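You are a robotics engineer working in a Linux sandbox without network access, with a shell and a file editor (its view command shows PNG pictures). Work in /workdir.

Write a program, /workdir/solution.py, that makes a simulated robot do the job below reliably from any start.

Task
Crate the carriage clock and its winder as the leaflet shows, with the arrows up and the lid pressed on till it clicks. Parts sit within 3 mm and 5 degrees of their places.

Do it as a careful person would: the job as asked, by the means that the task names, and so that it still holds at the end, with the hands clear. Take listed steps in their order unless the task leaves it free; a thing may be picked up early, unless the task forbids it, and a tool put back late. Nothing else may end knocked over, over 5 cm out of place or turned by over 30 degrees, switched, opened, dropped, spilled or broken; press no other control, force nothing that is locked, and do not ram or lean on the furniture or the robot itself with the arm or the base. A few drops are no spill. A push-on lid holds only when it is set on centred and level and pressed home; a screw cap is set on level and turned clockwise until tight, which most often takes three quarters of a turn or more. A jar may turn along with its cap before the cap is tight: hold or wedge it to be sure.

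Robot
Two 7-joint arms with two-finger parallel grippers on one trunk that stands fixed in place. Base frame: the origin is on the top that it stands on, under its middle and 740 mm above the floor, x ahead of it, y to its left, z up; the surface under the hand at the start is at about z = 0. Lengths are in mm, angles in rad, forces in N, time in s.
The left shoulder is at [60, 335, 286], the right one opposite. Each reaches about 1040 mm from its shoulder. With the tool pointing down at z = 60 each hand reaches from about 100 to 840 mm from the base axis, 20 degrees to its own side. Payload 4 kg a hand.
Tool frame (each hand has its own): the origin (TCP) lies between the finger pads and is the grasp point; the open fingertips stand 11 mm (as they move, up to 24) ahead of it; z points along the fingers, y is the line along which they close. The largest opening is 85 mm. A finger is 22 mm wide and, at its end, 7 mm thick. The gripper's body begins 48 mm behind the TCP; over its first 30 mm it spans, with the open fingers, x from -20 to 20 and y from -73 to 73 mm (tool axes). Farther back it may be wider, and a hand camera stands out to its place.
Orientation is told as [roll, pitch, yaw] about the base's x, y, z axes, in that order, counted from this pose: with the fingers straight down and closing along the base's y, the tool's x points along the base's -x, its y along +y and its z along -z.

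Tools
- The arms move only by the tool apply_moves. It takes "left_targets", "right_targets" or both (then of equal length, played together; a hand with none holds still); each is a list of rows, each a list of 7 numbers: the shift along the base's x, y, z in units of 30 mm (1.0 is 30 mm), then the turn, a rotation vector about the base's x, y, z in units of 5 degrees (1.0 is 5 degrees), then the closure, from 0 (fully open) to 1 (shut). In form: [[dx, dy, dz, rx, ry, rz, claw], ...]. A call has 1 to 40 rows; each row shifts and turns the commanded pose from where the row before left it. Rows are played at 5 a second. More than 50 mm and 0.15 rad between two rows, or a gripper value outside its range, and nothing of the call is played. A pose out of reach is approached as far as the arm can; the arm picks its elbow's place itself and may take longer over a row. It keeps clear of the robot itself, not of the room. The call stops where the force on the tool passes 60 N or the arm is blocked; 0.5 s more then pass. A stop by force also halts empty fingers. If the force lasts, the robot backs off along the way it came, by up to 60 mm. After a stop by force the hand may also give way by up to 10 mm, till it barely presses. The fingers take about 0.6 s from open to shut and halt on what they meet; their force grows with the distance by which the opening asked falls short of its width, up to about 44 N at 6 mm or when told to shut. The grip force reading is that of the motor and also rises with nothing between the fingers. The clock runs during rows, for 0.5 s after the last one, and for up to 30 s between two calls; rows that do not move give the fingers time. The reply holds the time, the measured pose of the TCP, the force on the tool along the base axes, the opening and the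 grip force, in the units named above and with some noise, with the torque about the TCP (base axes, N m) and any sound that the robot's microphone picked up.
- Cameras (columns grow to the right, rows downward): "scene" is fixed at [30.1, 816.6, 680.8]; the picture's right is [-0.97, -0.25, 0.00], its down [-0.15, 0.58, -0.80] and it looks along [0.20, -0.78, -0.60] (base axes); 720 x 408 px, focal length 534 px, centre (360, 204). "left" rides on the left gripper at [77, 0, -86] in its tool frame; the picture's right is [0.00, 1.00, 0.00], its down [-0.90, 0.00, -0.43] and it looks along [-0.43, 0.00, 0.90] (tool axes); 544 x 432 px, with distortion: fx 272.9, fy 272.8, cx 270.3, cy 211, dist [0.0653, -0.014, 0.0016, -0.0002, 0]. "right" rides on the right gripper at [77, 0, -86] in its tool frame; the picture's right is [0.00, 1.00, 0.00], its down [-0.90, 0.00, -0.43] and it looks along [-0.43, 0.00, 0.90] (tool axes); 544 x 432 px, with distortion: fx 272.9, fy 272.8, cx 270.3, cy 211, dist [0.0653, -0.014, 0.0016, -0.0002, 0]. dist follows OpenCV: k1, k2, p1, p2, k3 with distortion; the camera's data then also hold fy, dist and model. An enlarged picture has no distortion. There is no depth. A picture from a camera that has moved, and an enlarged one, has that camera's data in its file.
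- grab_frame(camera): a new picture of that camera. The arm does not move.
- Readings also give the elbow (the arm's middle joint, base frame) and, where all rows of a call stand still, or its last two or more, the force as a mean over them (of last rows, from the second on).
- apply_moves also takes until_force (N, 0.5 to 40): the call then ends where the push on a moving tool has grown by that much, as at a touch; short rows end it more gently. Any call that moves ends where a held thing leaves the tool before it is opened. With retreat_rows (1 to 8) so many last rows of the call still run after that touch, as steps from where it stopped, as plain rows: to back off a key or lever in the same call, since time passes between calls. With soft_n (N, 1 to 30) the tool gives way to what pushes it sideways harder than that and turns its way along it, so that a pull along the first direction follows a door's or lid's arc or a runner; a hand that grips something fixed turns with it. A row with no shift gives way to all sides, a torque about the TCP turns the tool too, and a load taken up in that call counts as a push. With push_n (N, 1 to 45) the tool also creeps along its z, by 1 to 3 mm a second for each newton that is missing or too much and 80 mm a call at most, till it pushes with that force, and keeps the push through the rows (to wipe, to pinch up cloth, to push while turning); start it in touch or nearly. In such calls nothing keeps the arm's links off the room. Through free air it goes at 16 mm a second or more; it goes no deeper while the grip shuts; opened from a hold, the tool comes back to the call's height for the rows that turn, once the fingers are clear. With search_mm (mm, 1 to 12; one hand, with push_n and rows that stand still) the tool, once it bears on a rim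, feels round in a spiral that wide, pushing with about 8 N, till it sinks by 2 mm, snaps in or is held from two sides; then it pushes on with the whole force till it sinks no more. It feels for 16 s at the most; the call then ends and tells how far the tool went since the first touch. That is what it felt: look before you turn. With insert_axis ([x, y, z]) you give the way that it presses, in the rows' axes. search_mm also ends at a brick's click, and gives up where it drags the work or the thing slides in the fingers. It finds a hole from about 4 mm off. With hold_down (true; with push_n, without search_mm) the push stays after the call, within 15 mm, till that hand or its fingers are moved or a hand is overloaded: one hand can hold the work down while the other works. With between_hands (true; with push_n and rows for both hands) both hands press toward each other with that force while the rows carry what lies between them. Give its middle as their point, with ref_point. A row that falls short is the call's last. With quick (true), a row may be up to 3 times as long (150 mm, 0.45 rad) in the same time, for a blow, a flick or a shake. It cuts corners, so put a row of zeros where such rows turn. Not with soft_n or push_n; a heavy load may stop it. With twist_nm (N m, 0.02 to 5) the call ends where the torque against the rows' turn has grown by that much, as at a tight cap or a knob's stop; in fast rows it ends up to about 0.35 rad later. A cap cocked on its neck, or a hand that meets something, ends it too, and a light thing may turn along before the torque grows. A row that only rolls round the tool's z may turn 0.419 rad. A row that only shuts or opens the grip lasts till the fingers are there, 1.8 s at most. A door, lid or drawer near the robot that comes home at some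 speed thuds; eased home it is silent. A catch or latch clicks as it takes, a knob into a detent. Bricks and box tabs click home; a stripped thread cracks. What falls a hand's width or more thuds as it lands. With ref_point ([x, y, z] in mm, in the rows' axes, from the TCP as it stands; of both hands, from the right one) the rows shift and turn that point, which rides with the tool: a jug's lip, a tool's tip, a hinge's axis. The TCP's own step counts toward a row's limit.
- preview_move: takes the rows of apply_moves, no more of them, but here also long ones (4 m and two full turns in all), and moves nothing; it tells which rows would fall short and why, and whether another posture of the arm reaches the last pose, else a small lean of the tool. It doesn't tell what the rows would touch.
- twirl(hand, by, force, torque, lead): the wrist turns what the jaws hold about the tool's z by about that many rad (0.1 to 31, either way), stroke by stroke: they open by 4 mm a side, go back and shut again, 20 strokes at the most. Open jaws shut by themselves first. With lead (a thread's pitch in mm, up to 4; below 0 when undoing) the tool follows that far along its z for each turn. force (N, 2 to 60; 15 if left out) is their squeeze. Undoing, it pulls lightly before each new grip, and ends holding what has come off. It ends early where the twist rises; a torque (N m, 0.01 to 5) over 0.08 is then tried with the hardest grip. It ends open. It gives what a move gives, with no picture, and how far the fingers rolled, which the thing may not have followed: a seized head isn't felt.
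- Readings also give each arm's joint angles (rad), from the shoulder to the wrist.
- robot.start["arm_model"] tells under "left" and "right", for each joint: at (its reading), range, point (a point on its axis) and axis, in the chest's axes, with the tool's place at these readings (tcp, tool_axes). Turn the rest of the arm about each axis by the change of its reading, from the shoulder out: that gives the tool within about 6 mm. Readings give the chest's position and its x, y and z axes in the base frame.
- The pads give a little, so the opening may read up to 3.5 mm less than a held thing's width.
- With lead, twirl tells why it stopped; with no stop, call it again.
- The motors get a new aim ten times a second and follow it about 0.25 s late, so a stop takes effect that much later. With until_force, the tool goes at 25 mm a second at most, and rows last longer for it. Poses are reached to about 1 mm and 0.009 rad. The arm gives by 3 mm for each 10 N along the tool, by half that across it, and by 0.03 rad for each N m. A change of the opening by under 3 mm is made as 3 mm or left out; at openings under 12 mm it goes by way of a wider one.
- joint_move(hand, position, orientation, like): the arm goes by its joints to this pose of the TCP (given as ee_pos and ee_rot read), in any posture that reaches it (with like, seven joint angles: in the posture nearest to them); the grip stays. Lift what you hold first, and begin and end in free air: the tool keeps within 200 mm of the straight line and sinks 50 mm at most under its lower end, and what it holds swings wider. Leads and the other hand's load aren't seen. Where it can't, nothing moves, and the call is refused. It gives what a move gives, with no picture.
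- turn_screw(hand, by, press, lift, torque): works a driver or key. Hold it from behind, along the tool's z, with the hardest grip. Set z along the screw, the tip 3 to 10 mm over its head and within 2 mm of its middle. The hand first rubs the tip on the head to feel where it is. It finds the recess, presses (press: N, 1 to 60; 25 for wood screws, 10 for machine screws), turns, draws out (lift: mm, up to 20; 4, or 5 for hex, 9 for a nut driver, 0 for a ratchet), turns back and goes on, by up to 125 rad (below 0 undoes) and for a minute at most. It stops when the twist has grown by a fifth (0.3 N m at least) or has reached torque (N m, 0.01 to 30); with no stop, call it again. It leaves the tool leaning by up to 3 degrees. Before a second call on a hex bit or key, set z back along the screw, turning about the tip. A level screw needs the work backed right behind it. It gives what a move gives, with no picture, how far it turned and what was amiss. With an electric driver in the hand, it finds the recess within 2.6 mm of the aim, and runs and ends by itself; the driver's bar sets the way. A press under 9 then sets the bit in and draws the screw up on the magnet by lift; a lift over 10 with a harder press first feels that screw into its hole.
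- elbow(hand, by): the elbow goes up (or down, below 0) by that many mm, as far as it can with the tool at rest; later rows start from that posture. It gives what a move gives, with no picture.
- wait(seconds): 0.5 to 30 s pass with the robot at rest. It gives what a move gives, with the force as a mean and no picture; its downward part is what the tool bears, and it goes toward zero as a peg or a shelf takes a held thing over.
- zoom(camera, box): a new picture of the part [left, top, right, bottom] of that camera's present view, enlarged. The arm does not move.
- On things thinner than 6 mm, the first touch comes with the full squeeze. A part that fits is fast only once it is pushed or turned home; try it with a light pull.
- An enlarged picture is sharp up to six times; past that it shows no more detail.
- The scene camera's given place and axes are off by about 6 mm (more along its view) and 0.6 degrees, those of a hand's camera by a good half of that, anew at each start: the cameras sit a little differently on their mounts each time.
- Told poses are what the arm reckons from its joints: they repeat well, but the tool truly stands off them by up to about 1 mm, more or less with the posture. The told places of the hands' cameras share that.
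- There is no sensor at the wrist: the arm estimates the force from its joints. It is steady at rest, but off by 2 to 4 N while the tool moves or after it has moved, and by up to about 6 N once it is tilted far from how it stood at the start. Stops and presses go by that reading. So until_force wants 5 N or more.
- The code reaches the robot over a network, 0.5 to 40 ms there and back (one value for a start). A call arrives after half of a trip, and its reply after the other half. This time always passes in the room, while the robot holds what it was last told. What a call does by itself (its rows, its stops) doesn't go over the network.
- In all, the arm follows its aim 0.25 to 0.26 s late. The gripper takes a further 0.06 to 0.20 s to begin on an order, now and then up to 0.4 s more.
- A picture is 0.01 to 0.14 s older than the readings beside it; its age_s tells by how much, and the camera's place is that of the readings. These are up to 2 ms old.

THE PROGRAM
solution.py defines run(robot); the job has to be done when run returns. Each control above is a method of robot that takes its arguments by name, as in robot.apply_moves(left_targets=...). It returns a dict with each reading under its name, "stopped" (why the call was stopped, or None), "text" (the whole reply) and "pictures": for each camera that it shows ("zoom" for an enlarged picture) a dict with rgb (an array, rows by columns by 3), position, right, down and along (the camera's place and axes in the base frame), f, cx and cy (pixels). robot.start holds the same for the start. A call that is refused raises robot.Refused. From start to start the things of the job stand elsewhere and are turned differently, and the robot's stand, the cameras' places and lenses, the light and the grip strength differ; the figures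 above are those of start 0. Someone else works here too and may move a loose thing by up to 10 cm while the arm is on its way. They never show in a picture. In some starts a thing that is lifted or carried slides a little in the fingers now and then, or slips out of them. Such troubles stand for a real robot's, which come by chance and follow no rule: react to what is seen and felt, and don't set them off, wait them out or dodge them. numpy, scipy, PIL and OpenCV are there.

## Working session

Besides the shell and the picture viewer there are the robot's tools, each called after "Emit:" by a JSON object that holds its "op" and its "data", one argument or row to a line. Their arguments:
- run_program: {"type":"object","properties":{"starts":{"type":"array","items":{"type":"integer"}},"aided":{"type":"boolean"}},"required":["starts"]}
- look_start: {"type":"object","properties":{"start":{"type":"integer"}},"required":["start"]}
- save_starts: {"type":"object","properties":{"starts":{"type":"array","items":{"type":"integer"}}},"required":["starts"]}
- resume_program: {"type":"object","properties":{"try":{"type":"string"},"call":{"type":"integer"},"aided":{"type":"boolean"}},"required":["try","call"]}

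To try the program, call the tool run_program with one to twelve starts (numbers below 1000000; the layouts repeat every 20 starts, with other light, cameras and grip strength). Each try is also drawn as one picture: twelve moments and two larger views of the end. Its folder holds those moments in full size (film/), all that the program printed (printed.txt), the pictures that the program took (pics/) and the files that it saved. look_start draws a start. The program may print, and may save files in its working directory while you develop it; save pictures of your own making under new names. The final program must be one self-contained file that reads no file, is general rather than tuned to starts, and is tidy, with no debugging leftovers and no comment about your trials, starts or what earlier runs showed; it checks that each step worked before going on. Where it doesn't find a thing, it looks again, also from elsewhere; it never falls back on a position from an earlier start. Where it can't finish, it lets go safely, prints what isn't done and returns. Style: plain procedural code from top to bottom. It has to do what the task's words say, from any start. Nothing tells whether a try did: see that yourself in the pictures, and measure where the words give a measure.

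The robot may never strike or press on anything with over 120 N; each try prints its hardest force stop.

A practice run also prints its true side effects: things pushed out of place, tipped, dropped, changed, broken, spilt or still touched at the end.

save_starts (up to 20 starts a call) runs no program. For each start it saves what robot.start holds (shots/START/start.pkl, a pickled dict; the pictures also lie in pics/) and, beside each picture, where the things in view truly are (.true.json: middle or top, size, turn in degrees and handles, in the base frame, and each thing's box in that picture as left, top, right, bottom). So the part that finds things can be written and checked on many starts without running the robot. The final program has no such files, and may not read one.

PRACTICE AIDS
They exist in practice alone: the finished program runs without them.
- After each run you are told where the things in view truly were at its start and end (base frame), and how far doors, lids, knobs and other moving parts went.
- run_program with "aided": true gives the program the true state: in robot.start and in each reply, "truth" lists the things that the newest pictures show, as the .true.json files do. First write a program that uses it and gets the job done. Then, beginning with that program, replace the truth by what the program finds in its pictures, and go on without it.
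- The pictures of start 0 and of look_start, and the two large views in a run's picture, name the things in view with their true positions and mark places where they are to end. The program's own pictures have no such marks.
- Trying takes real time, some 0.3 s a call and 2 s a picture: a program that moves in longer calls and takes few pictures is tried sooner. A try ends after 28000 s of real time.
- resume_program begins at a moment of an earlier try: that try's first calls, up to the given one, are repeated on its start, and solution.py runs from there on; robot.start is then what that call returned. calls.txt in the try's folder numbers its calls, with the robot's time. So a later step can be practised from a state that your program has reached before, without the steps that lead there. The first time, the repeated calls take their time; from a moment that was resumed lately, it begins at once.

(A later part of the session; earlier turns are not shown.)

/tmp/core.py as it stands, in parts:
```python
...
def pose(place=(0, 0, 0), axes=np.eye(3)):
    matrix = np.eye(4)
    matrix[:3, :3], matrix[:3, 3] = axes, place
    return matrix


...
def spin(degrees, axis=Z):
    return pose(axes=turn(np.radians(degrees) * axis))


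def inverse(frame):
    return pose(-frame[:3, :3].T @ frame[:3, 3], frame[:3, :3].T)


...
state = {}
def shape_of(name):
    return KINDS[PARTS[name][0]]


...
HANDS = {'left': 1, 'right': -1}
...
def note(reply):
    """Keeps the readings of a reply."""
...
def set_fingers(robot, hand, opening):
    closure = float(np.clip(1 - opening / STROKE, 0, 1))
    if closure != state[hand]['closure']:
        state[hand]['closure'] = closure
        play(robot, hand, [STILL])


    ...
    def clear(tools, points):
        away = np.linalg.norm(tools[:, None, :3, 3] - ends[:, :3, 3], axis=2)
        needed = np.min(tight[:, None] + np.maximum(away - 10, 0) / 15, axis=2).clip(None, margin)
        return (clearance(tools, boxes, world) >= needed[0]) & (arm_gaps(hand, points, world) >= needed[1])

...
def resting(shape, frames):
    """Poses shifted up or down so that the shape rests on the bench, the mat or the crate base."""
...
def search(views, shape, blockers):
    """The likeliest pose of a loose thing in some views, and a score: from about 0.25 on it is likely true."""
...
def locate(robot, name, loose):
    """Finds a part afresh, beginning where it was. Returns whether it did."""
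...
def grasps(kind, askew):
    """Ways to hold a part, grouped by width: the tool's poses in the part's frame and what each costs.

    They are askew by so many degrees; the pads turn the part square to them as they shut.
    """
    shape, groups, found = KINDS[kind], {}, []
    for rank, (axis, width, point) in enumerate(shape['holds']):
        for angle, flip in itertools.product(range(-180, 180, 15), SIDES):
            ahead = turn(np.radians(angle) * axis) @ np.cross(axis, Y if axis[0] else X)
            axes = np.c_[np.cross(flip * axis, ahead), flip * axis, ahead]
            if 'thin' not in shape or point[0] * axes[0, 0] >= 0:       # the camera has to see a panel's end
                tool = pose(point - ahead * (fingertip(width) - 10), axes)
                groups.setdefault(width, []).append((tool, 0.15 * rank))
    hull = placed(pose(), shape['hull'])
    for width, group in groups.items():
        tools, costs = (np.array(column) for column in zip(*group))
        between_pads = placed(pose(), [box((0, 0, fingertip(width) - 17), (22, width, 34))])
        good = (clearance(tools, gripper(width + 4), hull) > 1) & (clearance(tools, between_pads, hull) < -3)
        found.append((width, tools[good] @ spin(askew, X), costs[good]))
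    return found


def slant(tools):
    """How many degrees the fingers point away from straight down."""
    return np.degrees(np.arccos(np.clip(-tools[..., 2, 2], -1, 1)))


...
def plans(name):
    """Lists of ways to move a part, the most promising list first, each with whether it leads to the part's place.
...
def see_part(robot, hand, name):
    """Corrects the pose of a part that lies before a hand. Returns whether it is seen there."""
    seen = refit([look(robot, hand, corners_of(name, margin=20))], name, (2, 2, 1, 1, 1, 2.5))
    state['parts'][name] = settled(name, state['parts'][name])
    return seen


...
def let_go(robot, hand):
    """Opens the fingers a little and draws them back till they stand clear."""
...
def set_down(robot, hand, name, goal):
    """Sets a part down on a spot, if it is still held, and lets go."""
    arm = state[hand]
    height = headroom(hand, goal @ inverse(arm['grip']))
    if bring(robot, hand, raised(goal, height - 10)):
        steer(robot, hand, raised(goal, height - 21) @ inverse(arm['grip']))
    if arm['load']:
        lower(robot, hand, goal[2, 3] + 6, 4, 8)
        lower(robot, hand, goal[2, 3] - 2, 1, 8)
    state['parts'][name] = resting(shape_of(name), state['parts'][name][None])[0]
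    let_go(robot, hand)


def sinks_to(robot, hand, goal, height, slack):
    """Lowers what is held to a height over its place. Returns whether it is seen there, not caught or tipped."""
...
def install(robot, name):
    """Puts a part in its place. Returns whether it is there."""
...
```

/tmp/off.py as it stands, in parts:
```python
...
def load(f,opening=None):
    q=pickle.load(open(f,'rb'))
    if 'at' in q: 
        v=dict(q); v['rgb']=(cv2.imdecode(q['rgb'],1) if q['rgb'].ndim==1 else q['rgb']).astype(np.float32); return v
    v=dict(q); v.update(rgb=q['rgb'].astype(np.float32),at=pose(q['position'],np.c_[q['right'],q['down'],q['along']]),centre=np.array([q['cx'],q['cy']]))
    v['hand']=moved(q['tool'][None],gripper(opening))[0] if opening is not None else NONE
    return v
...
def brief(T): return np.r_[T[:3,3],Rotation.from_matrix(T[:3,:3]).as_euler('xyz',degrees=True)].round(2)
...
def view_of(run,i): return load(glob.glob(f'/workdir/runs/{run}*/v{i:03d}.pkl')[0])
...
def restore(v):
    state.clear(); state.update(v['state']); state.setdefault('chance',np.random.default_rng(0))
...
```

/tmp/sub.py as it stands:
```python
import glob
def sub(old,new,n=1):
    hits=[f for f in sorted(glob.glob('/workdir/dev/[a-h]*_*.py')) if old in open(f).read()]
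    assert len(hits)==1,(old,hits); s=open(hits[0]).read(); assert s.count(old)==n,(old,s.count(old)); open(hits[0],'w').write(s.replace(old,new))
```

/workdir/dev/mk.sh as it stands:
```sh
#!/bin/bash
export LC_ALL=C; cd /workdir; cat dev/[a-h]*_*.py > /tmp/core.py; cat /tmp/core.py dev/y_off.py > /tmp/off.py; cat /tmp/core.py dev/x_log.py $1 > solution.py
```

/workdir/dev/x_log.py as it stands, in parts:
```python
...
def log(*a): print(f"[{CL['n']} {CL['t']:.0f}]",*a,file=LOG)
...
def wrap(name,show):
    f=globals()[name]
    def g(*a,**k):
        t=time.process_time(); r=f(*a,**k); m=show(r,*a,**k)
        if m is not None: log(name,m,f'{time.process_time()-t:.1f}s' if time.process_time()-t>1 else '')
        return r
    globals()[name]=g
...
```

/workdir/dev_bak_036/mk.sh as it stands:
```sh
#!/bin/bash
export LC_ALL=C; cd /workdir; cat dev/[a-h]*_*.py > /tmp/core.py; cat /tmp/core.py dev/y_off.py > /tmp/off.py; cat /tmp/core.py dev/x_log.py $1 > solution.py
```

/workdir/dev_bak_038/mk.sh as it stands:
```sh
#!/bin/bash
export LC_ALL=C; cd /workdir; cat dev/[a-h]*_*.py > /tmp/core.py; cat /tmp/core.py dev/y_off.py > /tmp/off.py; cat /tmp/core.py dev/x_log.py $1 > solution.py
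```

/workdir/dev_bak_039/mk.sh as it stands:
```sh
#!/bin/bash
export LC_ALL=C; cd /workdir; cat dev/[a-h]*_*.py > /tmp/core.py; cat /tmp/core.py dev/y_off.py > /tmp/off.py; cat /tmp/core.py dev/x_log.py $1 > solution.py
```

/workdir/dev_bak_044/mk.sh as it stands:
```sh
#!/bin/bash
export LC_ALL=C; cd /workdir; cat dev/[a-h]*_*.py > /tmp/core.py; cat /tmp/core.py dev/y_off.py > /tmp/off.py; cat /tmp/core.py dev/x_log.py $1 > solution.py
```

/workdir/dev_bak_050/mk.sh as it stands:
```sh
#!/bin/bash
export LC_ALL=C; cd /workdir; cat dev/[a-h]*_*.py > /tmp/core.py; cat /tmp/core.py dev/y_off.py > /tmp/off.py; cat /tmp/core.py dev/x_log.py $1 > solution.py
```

View /tmp/l1.png

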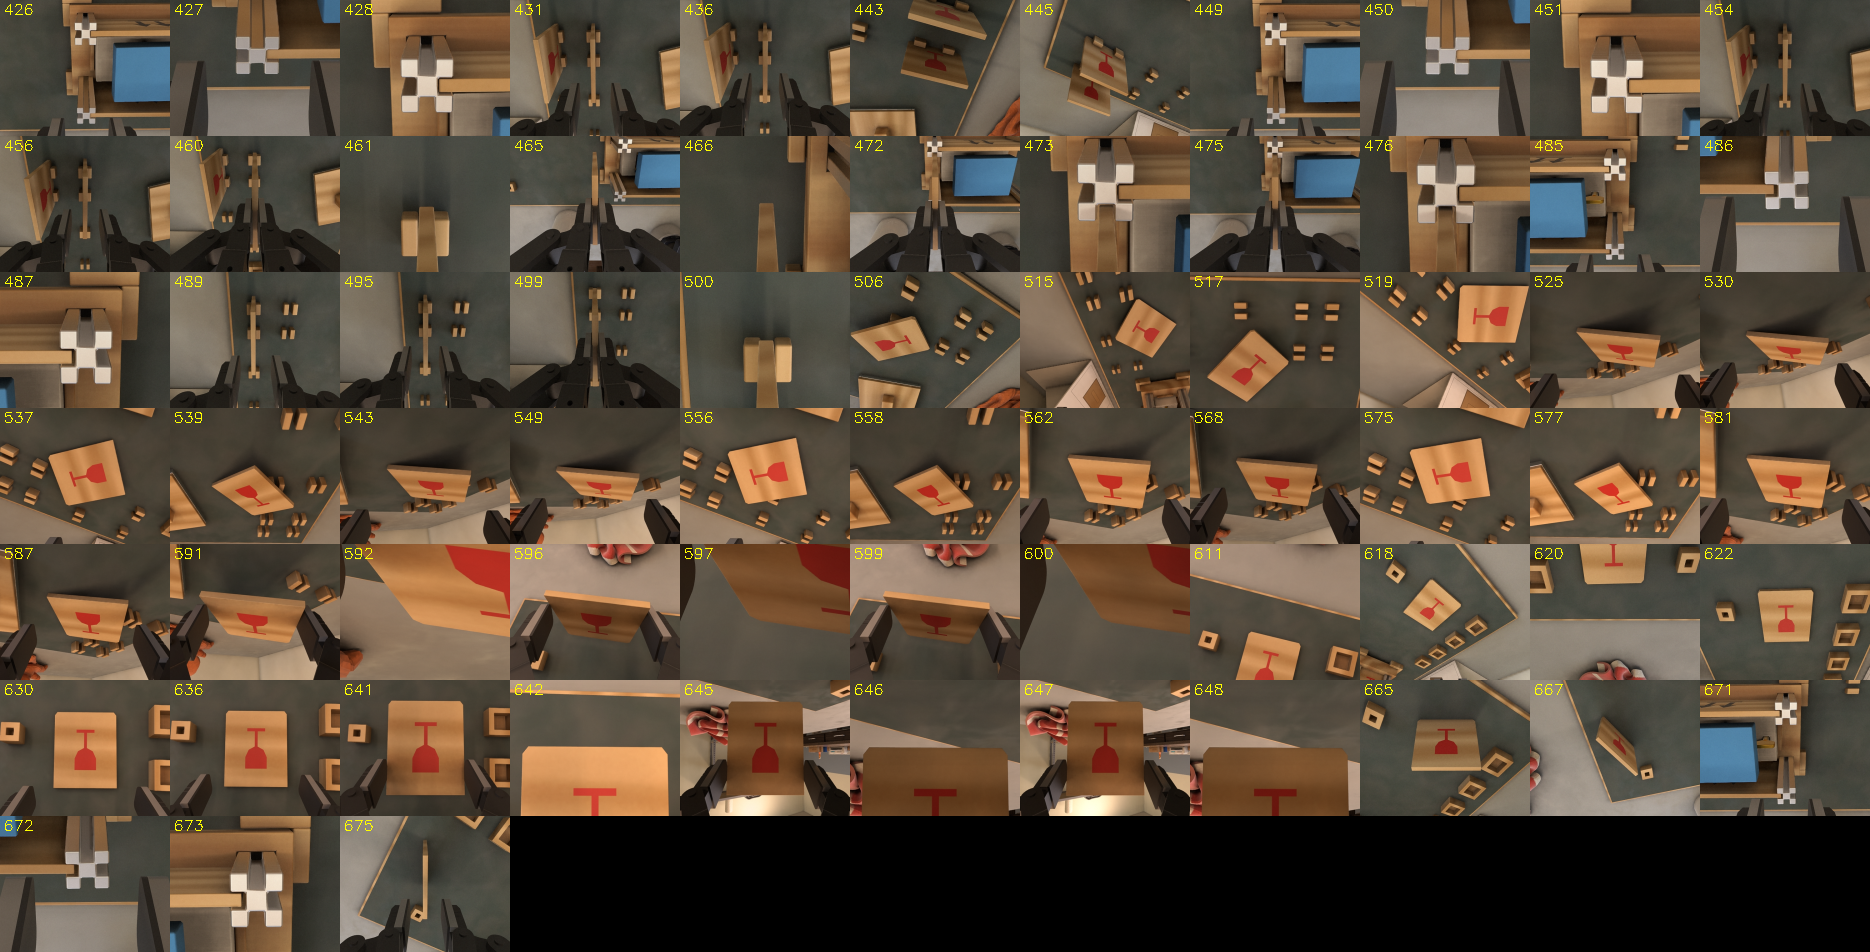

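View /tmp/l2.png

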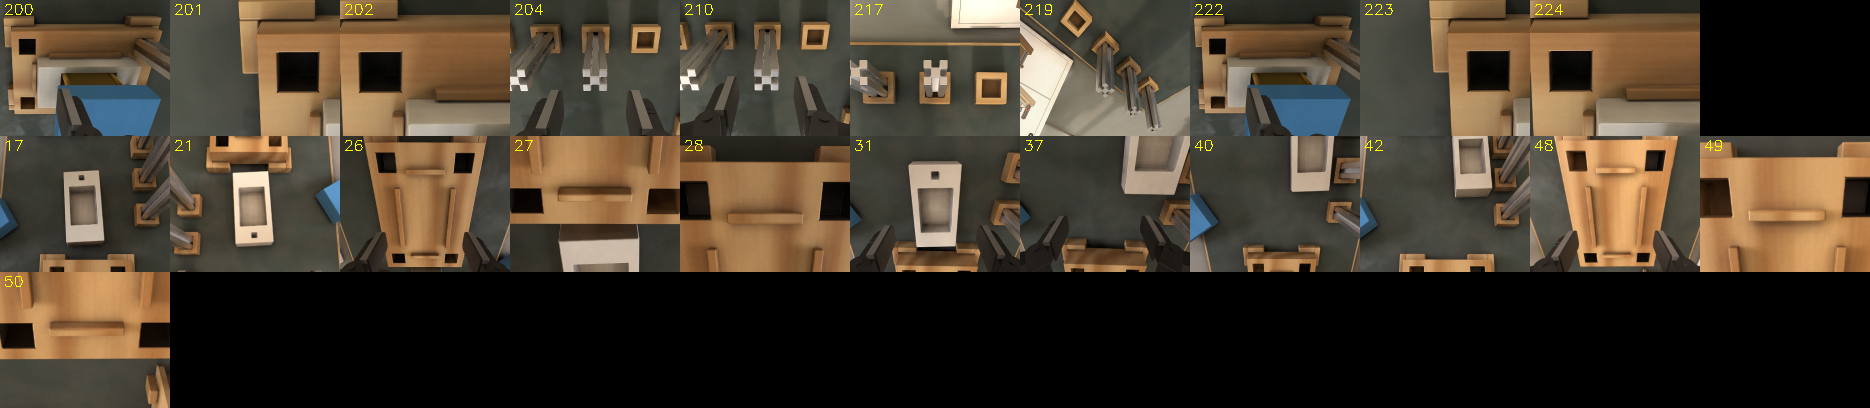

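```bash
cd /workdir; bash dev/mk.sh; tail -3 solution.py | cut -c1-80
```

```text
    try: _run(Spy(robot))
    finally:
        pickle.dump(FITS,open('fits.pkl','wb')); print(' '.join(CL['res']),'t',r
```

Emit:
{"op": "run_program", "data": {
  "starts": [306]
}}

```text
start 306: the program ran to its end; ended at 747 s after 537 calls; force stops 0; side effects: none; picture: runs/068_start306/film.png
truly, at the start (base frame, mm): foam bed middle [305.0, 332.0, 29.0], turned -88.0 degrees; carriage clock middle [255.0, 629.0, 20.0], turned -155.0 degrees; clock winder middle [200.0, 475.0, 43.0], turned -90.0 degrees; foam cap middle [109.0, 111.0, 20.0], turned 85.0 degrees; corner post middle [385.0, 300.0, 78.0], turned -90.0 degrees; corner post middle [385.0, 365.0, 78.0], turned -90.0 degrees; corner post middle [385.0, 430.0, 78.0], turned -90.0 degrees; corner post middle [385.0, 495.0, 78.0], turned -90.0 degrees; long panel middle [400.0, -80.0, 61.0], turned -90.0 degrees; short panel middle [400.0, -225.0, 61.0], turned -90.0 degrees; long panel middle [345.0, -80.0, 61.0], turned -90.0 degrees; short panel middle [345.0, -225.0, 61.0], turned -90.0 degrees; crate lid middle [141.0, -185.0, 31.0], turned -165.0 degrees; crate leaflet middle [556.0, 144.0, 133.0], turned -91.0 degrees; crate base middle [285.0, 130.0, 37.0], turned -90.0 degrees; crate job board middle [285.0, 130.0, 15.0], turned -90.0 degrees
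truly, at the end (base frame, mm): foam bed middle [285.0, 130.0, 69.0], turned -89.0 degrees; carriage clock middle [286.0, 129.0, 100.0], turned -89.0 degrees; clock winder middle [286.0, 83.0, 89.0], turned -90.0 degrees; corner post middle [328.0, 58.0, 90.0], turned -90.0 degrees; corner post middle [328.0, 202.0, 90.0], turned -90.0 degrees; corner post middle [242.0, 58.0, 90.0], turned 180.0 degrees; corner post middle [242.0, 202.0, 90.0], turned -90.0 degrees; long panel middle [242.0, 130.0, 101.0], turned -90.0 degrees; short panel middle [286.0, 58.0, 101.0], turned 0.0 degrees; crate lid middle [285.0, 130.0, 158.0], turned -90.0 degrees; orange t-shirt middle [271.0, -470.0, 32.0], its own corners (two of the hem, then the upper outer ends) [[186.0, -485.0, 2.0], [263.0, -467.0, 1.0], [319.0, -569.0, 1.0], [214.0, -397.0, 1.0]], the middle of its top edge [361.0, -498.0, 2.0], 20% lying open; towel middle [272.0, 786.0, 21.0], its own corners [[236.0, 759.0, 3.0], [321.0, 681.0, 3.0], [300.0, 943.0, 5.0], [138.0, 787.0, 4.0]], 30% lying open
The clock is crated and the lid is on.
bed:p winder:p clock:l clock:l clock:p cap:p p1:p p2:p p3:p p4:p far:p near:p left:p right:p lid:p t 747 pics 167 cpu 34
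```

```bash
cd /workdir; grep -n "plan right panel" -A4 runs/068_start306/log.txt | cut -c1-130; cat > /tmp/res4.py <<'E'

def resume_state(robot,run,vid):
    import glob
    q=pickle.load(open(glob.glob(f'/workdir/runs/{run}*/v{vid:03d}.pkl')[0],'rb'))
    state.clear(); state.update(q['state']); state.setdefault('chance',np.random.default_rng(0))
    for h in HANDS:
        p=robot.grab_frame(camera=h)['pictures'][h]
        state[h]['lens']=dict(rgb=p['rgb'],f=p['f'],centre=np.array([p['cx'],p['cy']]))
    note(robot.start)
    for h in HANDS: state[h]['closure']=1-state[h]['opening']/85
wrap('ink_vote',lambda r,*a:f"{r:.2f}")
def _run(robot):
    import re
    vid=int(re.search(r'plan right panel.*?see_site v\[(\d+)',open('/workdir/runs/068_start306/log.txt').read(),re.S)[1])
    resume_state(robot,'068_start306',vid)
    state['busy']=min(HANDS,key=lambda h:np.linalg.norm(state[h]['at'][:3,3]-state['parts']['right panel'][:3,3]))
    state['parts']['right panel']=state['crate']@pose((320,60,61))
    print(locate(robot,'right panel',True), install(robot,'right panel'))
E
bash dev/mk.sh /tmp/res4.py
```

```text
553:[466 648] plan right panel tier 0 n 28 final True left w 5 o 27.0 slant 0/0 goal [ 72.   0. 101.   0.   0.  90.]
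554-[467 649]     apply l [-71.   -1.3 196.9] F [0.5, 0.4, -0.6] o 26.8   
555-[468 651]     joint l [ 72.1   0.  262.8] F [-0.9, 1.3, -1.7] o 26.8   
556-[471 651] fit #171 see_site v[144, 145, 146] sup 0.96 n 548 d [0.69 0.29] [ 0.5   0.13 -0.47  0.09 -0.06  0.27] 
557-[472 656]     joint l [355.2 114.9 164.3] F [1.5, 1.3, -0.3] o 26.8   
```

Emit:
{"op": "resume_program", "data": {
  "try": "067_start306",
  "call": 503
}}

```text
start 306: the program ran to its end; ended at 939 s after 148 calls; force stops 0; side effects: none; picture: runs/069_start306/film.png
truly, at the start (base frame, mm): foam bed middle [305.0, 332.0, 29.0], turned -88.0 degrees; carriage clock middle [255.0, 629.0, 20.0], turned -155.0 degrees; clock winder middle [200.0, 475.0, 43.0], turned -90.0 degrees; foam cap middle [109.0, 111.0, 20.0], turned 85.0 degrees; corner post middle [385.0, 300.0, 78.0], turned -90.0 degrees; corner post middle [385.0, 365.0, 78.0], turned -90.0 degrees; corner post middle [385.0, 430.0, 78.0], turned -90.0 degrees; corner post middle [385.0, 495.0, 78.0], turned -90.0 degrees; long panel middle [400.0, -80.0, 61.0], turned -90.0 degrees; short panel middle [400.0, -225.0, 61.0], turned -90.0 degrees; long panel middle [345.0, -80.0, 61.0], turned -90.0 degrees; short panel middle [345.0, -225.0, 61.0], turned -90.0 degrees; crate lid middle [141.0, -185.0, 31.0], turned -165.0 degrees; crate leaflet middle [556.0, 144.0, 133.0], turned -91.0 degrees; crate base middle [285.0, 130.0, 37.0], turned -90.0 degrees; crate job board middle [285.0, 130.0, 15.0], turned -90.0 degrees
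truly, at the end (base frame, mm): foam bed middle [285.0, 130.0, 69.0], turned -89.0 degrees; carriage clock middle [286.0, 130.0, 100.0], turned -89.0 degrees; clock winder middle [287.0, 83.0, 89.0], turned -90.0 degrees; foam cap middle [287.0, 131.0, 135.0], turned 91.0 degrees; corner post middle [328.0, 58.0, 90.0], turned -90.0 degrees; corner post middle [328.0, 202.0, 90.0], turned -91.0 degrees; corner post middle [242.0, 58.0, 90.0], turned -89.0 degrees; corner post middle [242.0, 202.0, 90.0], turned 180.0 degrees; long panel middle [242.0, 131.0, 101.0], turned -90.0 degrees; short panel middle [310.0, 464.0, 17.0], turned -151.0 degrees; long panel middle [328.0, 131.0, 101.0], turned -90.0 degrees; short panel middle [285.0, 202.0, 101.0], turned 0.0 degrees; crate lid middle [141.0, -185.0, 31.0], turned -165.0 degrees; orange t-shirt middle [271.0, -470.0, 32.0], its own corners (two of the hem, then the upper outer ends) [[186.0, -485.0, 2.0], [263.0, -467.0, 1.0], [319.0, -569.0, 1.0], [214.0, -397.0, 1.0]], the middle of its top edge [361.0, -498.0, 2.0], 20% lying open; crate base middle [285.0, 130.0, 37.0], turned -90.0 degrees; crate job board middle [285.0, 130.0, 15.0], turned -90.0 degrees
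True False
right:l right:l right:l right:l right:l right:s right:s right:s right:s right:s t 939 pics 38 cpu 17
```

```bash
cd /workdir; dev/lg 069_start306 . 400 1 | grep -v "joint [lr]" | cut -c1-175 | head -150 | sed "s/stopped in row.*//"
```

```text
[8 715] search (76, 5, 94) v[1, 2] 0.87 [264.21 37.69 30.14 89.18 -19.08 135.58] 2.0s
[8 715] ink_vote -0.77 
[8 715] inspect -> True 2.2s
[8 715] plan right panel tier 3 n 4 final False right w 76 o 85.0 slant 45/46 goal [-380 0 61 0 0 90.13]
[11 726] apply r [686.5 -135.3 277.9] F [0.3, 0.5, -0.3] o 85.1 
[16 736] refit #0 see_part v[3] sup [1.0] n 142 d [1.9 1.1] [262.7 37.1 29.1 -89.8 -19.4 135.] 
[17 737] apply r [232.4 -2.7 67.4] F [-1.1, 3.7, 0.2] o 85.1 
[18 738] apply r [231.7 -3.4 67.4] F [-0.8, 1.7, 1.3] o 85.1 
[19 739] apply r [232 -2.7 68.7] F [-2.0, 2.9, -0.3] o 85.1 
[20 741] apply r [232.1 -2.6 67.6] F [-1.4, 2.2, 0.8] o 85.1 
[21 742] apply r [231.5 -3.4 67.4] F [-1.2, 2.5, 0.1] o 85.1 
[22 742] refit #1 see_part v[4] sup [1.0] n 142 d [0.5 0.2] [263.1 36.9 29.4 -89.7 -19.6 134.9] 
[23 744] apply r [247 14.5 45.3] F [-1.2, 1.9, 0.5] o 85.1 {'until_force': 12} 
[24 746] apply r [246.7 13.8 47.1] F [-0.3, 2.5, 2.6] o 66.8 STOP ['
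[25 747] apply r [246.9 13.5 45.9] F [0.0, 2.1, 0.7] o 84.1 
[26 748] apply r [225.6 -9.1 78.6] F [0.1, 1.7, -0.3] o 84.1 
[26 748] pick -> False 
[26 748] move_part right panel ==> lost 
[31 756] refit #3 inspect v[5, 6] sup [0.25, 0.96] n 246 d [8.2 3.1] [270.1 33.4 27 -90.2 -16.7 134.] 
[31 756] inspect -> True 
[31 756] plan right panel tier 3 n 3 final False right w 76 o 85.0 slant 44/46 goal [-380 0 61 0 0 90.13]
[32 756] apply r [229.7 -52.6 174.5] F [1.3, 0.4, -1.4] o 84.1 
[35 760] refit #4 see_part v[7] sup [1.0] n 142 d [0.4 0.5] [270.1 33.2 27.4 -89.8 -16.6 133.9] 
[36 762] apply r [237.3 -4.4 66.1] F [-1.5, 2.3, 0.2] o 84.1 
[37 763] apply r [236.9 -6 66.5] F [-0.9, 2.0, 0.6] o 84.1 
[38 764] apply r [236.4 -4.8 66.5] F [-1.2, 2.5, 0.5] o 84.1 
[39 765] apply r [237.4 -4.6 66.2] F [-0.5, 3.0, 0.0] o 84.1 
[40 766] apply r [237.6 -4.8 66.1] F [-0.5, 2.5, 0.2] o 84.1 
[41 766] refit #5 see_part v[8] sup [1.0] n 142 d [0.1 0.1] [270.1 33.1 27.5 -89.8 -16.7 133.9] 
[42 768] apply r [252.8 10.2 43.] F [-0.9, 2.5, 0.5] o 84.1 {'until_force': 12} 
[43 770] apply r [251.4 11.5 46.3] F [-0.5, 2.9, 0.7] o 66.4 STOP ['
[44 771] apply r [251.4 11.5 46.2] F [-0.6, 2.9, 0.8] o 84.4 
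[45 772] apply r [228.8 -10.5 79.5] F [0.2, 1.3, 0.2] o 84.4 
[45 772] pick -> False 
[45 772] move_part right panel ==> lost 
[50 780] refit #7 inspect v[9, 10] sup [0.28, 0.98] n 259 d [8.5 2.6] [277.4 29.3 25.4 -90.1 -14.4 132.9] 
[50 780] inspect -> True 
[50 780] plan right panel tier 3 n 3 final False right w 76 o 85.0 slant 44/46 goal [-380 0 61 0 0 90.13]
[51 781] apply r [236.7 -55.7 172.2] F [0.4, 1.6, -0.3] o 84.4 
[54 784] refit #8 see_part v[11] sup [1.0] n 142 d [0.9 0.3] [277.2 29.1 26.3 -89.8 -14.4 132.8] 
[55 786] apply r [243.1 -8.2 65.5] F [-1.2, 3.4, 1.9] o 84.4 
[56 787] apply r [242 -6.9 65.] F [-0.4, 2.2, 0.2] o 84.4 
[57 788] apply r [242.2 -7.2 65.5] F [-0.8, 1.9, 0.2] o 84.4 
[58 789] apply r [242.2 -7.1 65.3] F [-1.2, 1.0, 0.7] o 84.4 
[59 790] apply r [242.3 -7.1 65.4] F [-0.6, 2.0, 0.3] o 84.4 
[60 790] refit #9 see_part v[12] sup [0.99] n 142 d [0.2 0.1] [277.1 29 26.1 -89.7 -14.5 132.8] 
[61 792] apply r [260 7.5 41.6] F [-1.2, 2.3, 1.7] o 84.4 {'until_force': 12} 
[62 794] apply r [259 8.3 44.5] F [1.8, 5.0, 7.9] o 65.2 
[63 796] apply r [259 8.7 45.4] F [-1.1, 2.8, 0.7] o 84.4 
[64 797] apply r [236.4 -13.7 74.] F [0.3, 1.9, -0.3] o 84.4 
[64 797] pick -> False 
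[64 797] move_part right panel ==> lost 
[69 804] refit #11 inspect v[13, 14] sup [0.21, 0.98] n 281 d [9.2 2.] [285.1 24.7 24.4 -90.2 -12.7 132.1] 
[69 804] inspect -> True 
[69 804] plan right panel tier 3 n 3 final False right w 76 o 85.0 slant 44/46 goal [-380 0 61 0 0 90.13]
[70 805] apply r [243.4 -59.4 171.3] F [0.9, 0.8, -1.2] o 84.4 
[72 808] refit #12 see_part v[15] sup [1.0] n 142 d [1 0.4] [284.4 24.7 25.2 -89.8 -12.7 131.9] 
[73 809] apply r [255.1 -6.8 69.5] F [-1.6, 1.3, 0.5] o 84.4 
[74 810] apply r [254.9 -6.9 69.6] F [-0.6, 1.4, 0.2] o 84.4 
[75 811] apply r [254.7 -5.7 70.4] F [-0.7, 2.1, 0.1] o 84.4 
[76 812] apply r [254.5 -5.8 69.7] F [0.2, 1.7, -0.3] o 84.4 
[77 813] apply r [254.3 -6.3 70.] F [0.0, 1.4, 0.3] o 84.4 
[78 813] refit #13 see_part v[16] sup [1.0] n 142 d [0.2 0.1] [284.5 24.5 25.3 -89.8 -12.7 131.9] 
[79 816] apply r [266.9 3.3 41.4] F [-0.9, 2.1, 0.4] o 84.4 {'until_force': 12} 
[80 816] apply r [266.9 3.3 41.4] F [-0.6, 2.1, 0.4] o 66.4 
[81 818] apply r [266.9 3.4 41.4] F [-0.6, 2.1, 0.4] o 84.4 
[82 819] apply r [250.5 -11.7 81.3] F [1.1, 1.6, -0.7] o 84.4 
[82 819] pick -> False 
[82 819] move_part right panel ==> lost 
[86 825] refit #16 inspect v[17, 18] sup [0.19, 0.42, 0.85, 0.85] n 289 d [12.2 12.7] [289.9 19.1 15.9 -90.3 0 132.] 
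[86 825] inspect -> True 
[86 825] plan right panel tier 1 n 2 final False right w 76 o 85.0 slant 30/60 goal [-380 0 61 0 0 120.13]
[87 826] apply r [249.9 -63 170.1] F [1.5, 1.9, 0.1] o 84.4 
[89 828] refit #18 see_part v[19] sup [1.0] n 142 d [0.8 0.2] [289.3 19.1 17 -89.8 -0 131.9] 
[90 829] apply r [257.4 -10.2 61.1] F [-0.5, 2.3, 0.4] o 84.4 
[91 830] apply r [256.5 -9.6 60.9] F [-0.4, 2.7, 0.2] o 84.4 
[92 832] apply r [258 -9.5 60.8] F [-0.5, 1.2, 0.3] o 84.4 
[93 833] apply r [256.9 -10.2 61.6] F [0.8, 1.7, 0.9] o 84.4 
[94 834] apply r [257 -9.4 60.9] F [0.1, 1.5, 1.4] o 84.4 
[95 834] refit #19 see_part v[20] sup [1.0] n 142 d [0.4 0.3] [289.7 19.2 16.6 -89.8 -0 131.7] 
[96 836] apply r [269.2 0.8 33.7] F [-0.7, 2.1, 1.0] o 84.4 {'until_force': 12} 
[97 838] apply r [268.4 0.9 29.2] F [0.5, 1.2, 2.0] o 84.8 {'until_force': 5} STOP ["
[98 839] apply r [267.8 0.1 32.2] F [-3.1, 2.1, 10.9] o 76.0 
[99 841] apply r [270 1.8 75.] F [0.6, 2.0, -0.2] o 76.0 
[101 841] refit #20 see_load v[21, 22] sup [1.0] n 182 d [0.4 0.5] [291.7 21 59.6 -89.8 -0.2 131.3] 
[101 841] pick -> True 
[106 849] refit #21 see_load v[23, 24] sup [0.99] n 182 d [1.3 2.3] [-381.2 -0.3 96.1 2.4 -0.1 120.1] 
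[109 850] refit #22 see_load v[25, 26] sup [1.0] n 185 d [0 0.] [-380.6 0.1 95.7 0.1 0 120.] 
[110 851] apply r [-365.4 8.2 114.9] F [1.1, -6.6, -0.6] o 76.0 
[111 852] apply r [-367.5 7.5 115.2] F [0.6, -4.9, -1.3] o 76.0 
[112 853] apply r [-366.8 7.3 115.] F [0.7, -5.4, -0.2] o 76.0 
[113 854] apply r [-366.5 7.6 114.1] F [1.6, -5.6, -0.9] o 76.0 
[114 855] apply r [-366.5 7.5 114.9] F [2.4, -4.9, -1.6] o 76.0 
[115 857] apply r [-366.8 7.5 96.7] F [1.9, -5.9, -0.2] o 76.0 {'until_force': 8} 
[115 857] lower to 67.0 F [1.9 -5.9 -0.2] o 76.0 part [-380.2 -0.1 66.8 -0.2 -0.1 119.8] 
[116 859] apply r [-366.9 7.7 91.2] F [1.6, -6.3, 1.7] o 76.0 {'until_force': 8} 
[116 859] lower to 59.0 F [1.6 -6.3 1.7] o 76.0 part [-380.3 0 61.4 -0 0 119.8] 
[117 860] apply r [-366.8 7.6 89.] F [1.3, -7.3, -1.5] o 84.1 
[118 861] apply r [-333.6 25.9 113.4] F [1.8, -6.2, -0.8] o 84.1 
[118 861] move_part right panel ==> lost 
[128 883] refit #23 inspect v[27, 28] UNSEEN sup [0.06, 0.34, 0.2, 0.35] n 319 d [0 0.] [-380.3 0 61 -0 0 119.8] 
[128 883] inspect -> False 
[132 893] search (76, 5, 94) v[29, 30] 0.66 [-334.48 25.22 16.12 90.05 0.12 -61.21] 2.2s
[132 893] ink_vote -0.41 
[132 893] inspect -> True 2.3s
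[132 893] move_part right panel ==> stuck 1.6s
[136 906] refit #27 inspect v[31, 32] sup [0.97] n 319 d [0.4 0.3] [-334.1 25.2 16.5 -90 0.2 -61.3] 
[136 906] inspect -> True 
[136 906] move_part right panel ==> stuck 1.6s
[140 917] refit #28 inspect v[33, 34] sup [0.97] n 319 d [0.4 0.2] [-334.2 24.9 16.3 -90 0.2 -61.3] 
[140 917] inspect -> True 
[140 917] move_part right panel ==> stuck 1.5s
[144 928] refit #29 inspect v[35, 36] sup [0.97] n 319 d [0.5 0.3] [-334.4 25 16.1 -90 0.3 -61.3] 
[144 928] inspect -> True 
[144 928] move_part right panel ==> stuck 1.5s
[148 939] refit #30 inspect v[37, 38] sup [0.97] n 319 d [0.3 0.3] [-334.2 24.9 16.3 -89.9 0.2 -61.3] 
[148 939] inspect -> True 
[148 939] move_part right panel ==> stuck 1.4s
```

```bash
cd /workdir; grep -n " 85[7-9]\.\| 86[01]\." runs/069_start306/calls.txt; cat > /tmp/res5.py <<'E'

def _run(robot):
    import glob
    q=pickle.load(open('/workdir/runs/069_start306/v026.pkl','rb'))
    state.clear(); state.update(q['state'])
    for h in HANDS:
        p=robot.grab_frame(camera=h)['pictures'][h]
        state[h]['lens']=dict(rgb=p['rgb'],f=p['f'],centre=np.array([p['cx'],p['cy']]))
    note(robot.start)
    hand='right'; name='right panel'
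    state[hand]['load']=None
    set_fingers(robot,hand,77.5); robot.wait(seconds=1); see_part(robot,hand,name)
    set_fingers(robot,hand,84); robot.wait(seconds=1); see_part(robot,hand,name)
    let_go(robot,hand); robot.wait(seconds=1); print(see_part(robot,hand,name))
E
bash dev/mk.sh /tmp/res5.py
```

```text
618:618 857.0 s apply_moves
619:619 859.1 s apply_moves
620:620 860.0 s apply_moves
621:621 861.3 s apply_moves
```

Emit:
{"op": "resume_program", "data": {
  "try": "069_start306",
  "call": 619
}}

```text
start 306: the program ran to its end; ended at 868 s after 11 calls; force stops 0; side effects: none; picture: runs/070_start306/film.png
truly, at the start (base frame, mm): foam bed middle [305.0, 332.0, 29.0], turned -88.0 degrees; carriage clock middle [255.0, 629.0, 20.0], turned -155.0 degrees; clock winder middle [200.0, 475.0, 43.0], turned -90.0 degrees; foam cap middle [109.0, 111.0, 20.0], turned 85.0 degrees; corner post middle [385.0, 300.0, 78.0], turned -90.0 degrees; corner post middle [385.0, 365.0, 78.0], turned -90.0 degrees; corner post middle [385.0, 430.0, 78.0], turned -90.0 degrees; corner post middle [385.0, 495.0, 78.0], turned -90.0 degrees; long panel middle [400.0, -80.0, 61.0], turned -90.0 degrees; short panel middle [400.0, -225.0, 61.0], turned -90.0 degrees; long panel middle [345.0, -80.0, 61.0], turned -90.0 degrees; short panel middle [345.0, -225.0, 61.0], turned -90.0 degrees; crate lid middle [141.0, -185.0, 31.0], turned -165.0 degrees; crate leaflet middle [556.0, 144.0, 133.0], turned -91.0 degrees; crate base middle [285.0, 130.0, 37.0], turned -90.0 degrees; crate job board middle [285.0, 130.0, 15.0], turned -90.0 degrees
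truly, at the end (base frame, mm): foam bed middle [285.0, 130.0, 69.0], turned -89.0 degrees; carriage clock middle [286.0, 130.0, 100.0], turned -89.0 degrees; clock winder middle [287.0, 83.0, 89.0], turned -90.0 degrees; foam cap middle [287.0, 131.0, 135.0], turned 91.0 degrees; corner post middle [328.0, 58.0, 90.0], turned -90.0 degrees; corner post middle [328.0, 202.0, 90.0], turned -91.0 degrees; corner post middle [242.0, 58.0, 90.0], turned -89.0 degrees; corner post middle [242.0, 202.0, 90.0], turned 180.0 degrees; long panel middle [242.0, 131.0, 101.0], turned -90.0 degrees; short panel middle [287.0, 509.0, 61.0], turned -150.0 degrees; long panel middle [328.0, 131.0, 101.0], turned -90.0 degrees; short panel middle [285.0, 202.0, 101.0], turned 0.0 degrees; crate lid middle [141.0, -185.0, 31.0], turned -165.0 degrees; towel middle [272.0, 786.0, 21.0], its own corners [[236.0, 759.0, 3.0], [321.0, 681.0, 3.0], [300.0, 943.0, 5.0], [138.0, 787.0, 4.0]], 30% lying open; crate base middle [285.0, 130.0, 37.0], turned -90.0 degrees; crate job board middle [285.0, 130.0, 15.0], turned -90.0 degrees
True
 t 868 pics 3 cpu 1
```

```bash
cd /workdir; python3 - <<'E'
exec(open('/tmp/sub.py').read())
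sub("""    state['parts'][name] = resting(shape_of(name), state['parts'][name][None])[0]
    let_go(robot, hand)
""","""    state['parts'][name] = resting(shape_of(name), state['parts'][name][None])[0]
    if 'thin' in shape_of(name) and arm['width'] > 10:      # fingers that spring open would drag it off its edge
        set_fingers(robot, hand, arm['width'] + 1.5)
    let_go(robot, hand)
""")
sub("""        found.append((width, tools[good] @ spin(askew, X), costs[good]))
""","""        if not (askew and 'thin' in shape and width > 10):              # askew, a pad would miss the thin edge
            found.append((width, tools[good] @ spin(askew, X), costs[good]))
""")
E
bash dev/mk.sh /tmp/res4.py; awk 'length>120' /tmp/core.py; cat > /tmp/t1.py <<'E'
exec(open('/tmp/off.py').read())
for vid in (3,7,15,19,31):
    restore(view_of('069_start306',vid)); name='right panel'
    print(vid,brief(inverse(state['crate'])@state['parts'][name]),[(k,len(w),w[0][0],w[0][2],round(float(slant(state['parts'][name]@w[0][1]))),round(float(slant(w[0][4]@w[0][1]))),brief(inverse(state['crate'])@w[0][4])[:2]) for k,(w,f) in enumerate(plans(name)) if w])
E
OMP_NUM_THREADS=1 python3 -W ignore /tmp/t1.py
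```

```text
3 [264.21  37.69  30.14 -90.82 -19.08 135.58] []
7 [270.09  33.35  27.05 -90.25 -16.67 134.04] []
15 [285.07  24.72  24.41 -90.22 -12.71 132.1 ] []
19 [289.94  19.06  16.5  -90.    -0.   131.95] [(1, 2, 'right', 76, 30, 60, array([-380.,    0.])), (6, 16, 'left', 76, 0, 0, array([180., -20.])), (7, 20, 'left', 76, 0, 0, array([180., -20.]))]
31 [-334.48   25.22   16.5   -90.     -0.    -61.21] []
```

```bash
cd /workdir; ls; ls dev; cat /tmp/sub.py; grep -n "askew" dev/[a-h]*_*.py
```

```text
dev
dev_bak_036
dev_bak_038
dev_bak_039
dev_bak_044
dev_bak_050
dev_bak_058
dev_bak_064
dev_bak_067
pics
runs
shots
solution.py
start0
a_head.py
b_geom.py
c_parts.py
d_arm.py
e_edges.py
ef_find.py
f_look.py
g_plan.py
h_work.py
lg
lib0.py
lidsite.py
mk.sh
mont.py
odd
ortho.py
sites.py
strip.py
survey.pkl
vs
x_exp.py
x_exp2.py
x_log.py
x_res.py
x_util.py
y_fake.py
y_off.py
y_sim.py
import glob
def sub(old,new,n=1):
    hits=[f for f in sorted(glob.glob('/workdir/dev/[a-h]*_*.py')) if old in open(f).read()]
    assert len(hits)==1,(old,hits); s=open(hits[0]).read(); assert s.count(old)==n,(old,s.count(old)); open(hits[0],'w').write(s.replace(old,new))
dev/g_plan.py:6:def grasps(kind, askew):
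dev/g_plan.py:9:    They are askew by so many degrees; the pads turn the part square to them as they shut.
dev/g_plan.py:24:        if not (askew and 'thin' in shape and width > 10):              # askew, a pad would miss the thin edge
dev/g_plan.py:25:            found.append((width, tools[good] @ spin(askew, X), costs[good]))
dev/g_plan.py:34:def pick_costs(name, hand, picks, width, askew):
dev/g_plan.py:41:    picks, openings = picks[keep], np.minimum(width + np.array([22, 14, 8 + abs(askew) / 2]), STROKE)
dev/g_plan.py:52:def choices(name, start, goals, steepest=62, askew=0):
dev/g_plan.py:57:    for (width, tools, costs), hand in itertools.product(grasps(PARTS[name][0], askew), HANDS):
dev/g_plan.py:60:        extra, openings = pick_costs(name, hand, start @ tools, width, askew)
dev/g_plan.py:102:    for askew in (0, 12, -12):
dev/g_plan.py:103:        yield choices(name, here, goals, 33 if stands else 62, askew), True
dev/g_plan.py:105:            yield choices(name, here, onward, askew=askew), False
```

```bash
cd /workdir; for f in dev/[a-h]*_*.py; do b=$(basename $f); diff $f dev_bak_067/$b > /tmp/d.txt || { echo "== $b"; cat /tmp/d.txt; }; done; cat dev/mk.sh
```

```text
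== g_plan.py
24,25c24
<         if not (askew and 'thin' in shape and width > 10):              # askew, a pad would miss the thin edge
<             found.append((width, tools[good] @ spin(askew, X), costs[good]))
---
>         found.append((width, tools[good] @ spin(askew, X), costs[good]))
== h_work.py
133,134d132
<     if 'thin' in shape_of(name) and arm['width'] > 10:      # fingers that spring open would drag it off its edge
<         set_fingers(robot, hand, arm['width'] + 1.5)
#!/bin/bash
export LC_ALL=C; cd /workdir; cat dev/[a-h]*_*.py > /tmp/core.py; cat /tmp/core.py dev/y_off.py > /tmp/off.py; cat /tmp/core.py dev/x_log.py $1 > solution.py
```

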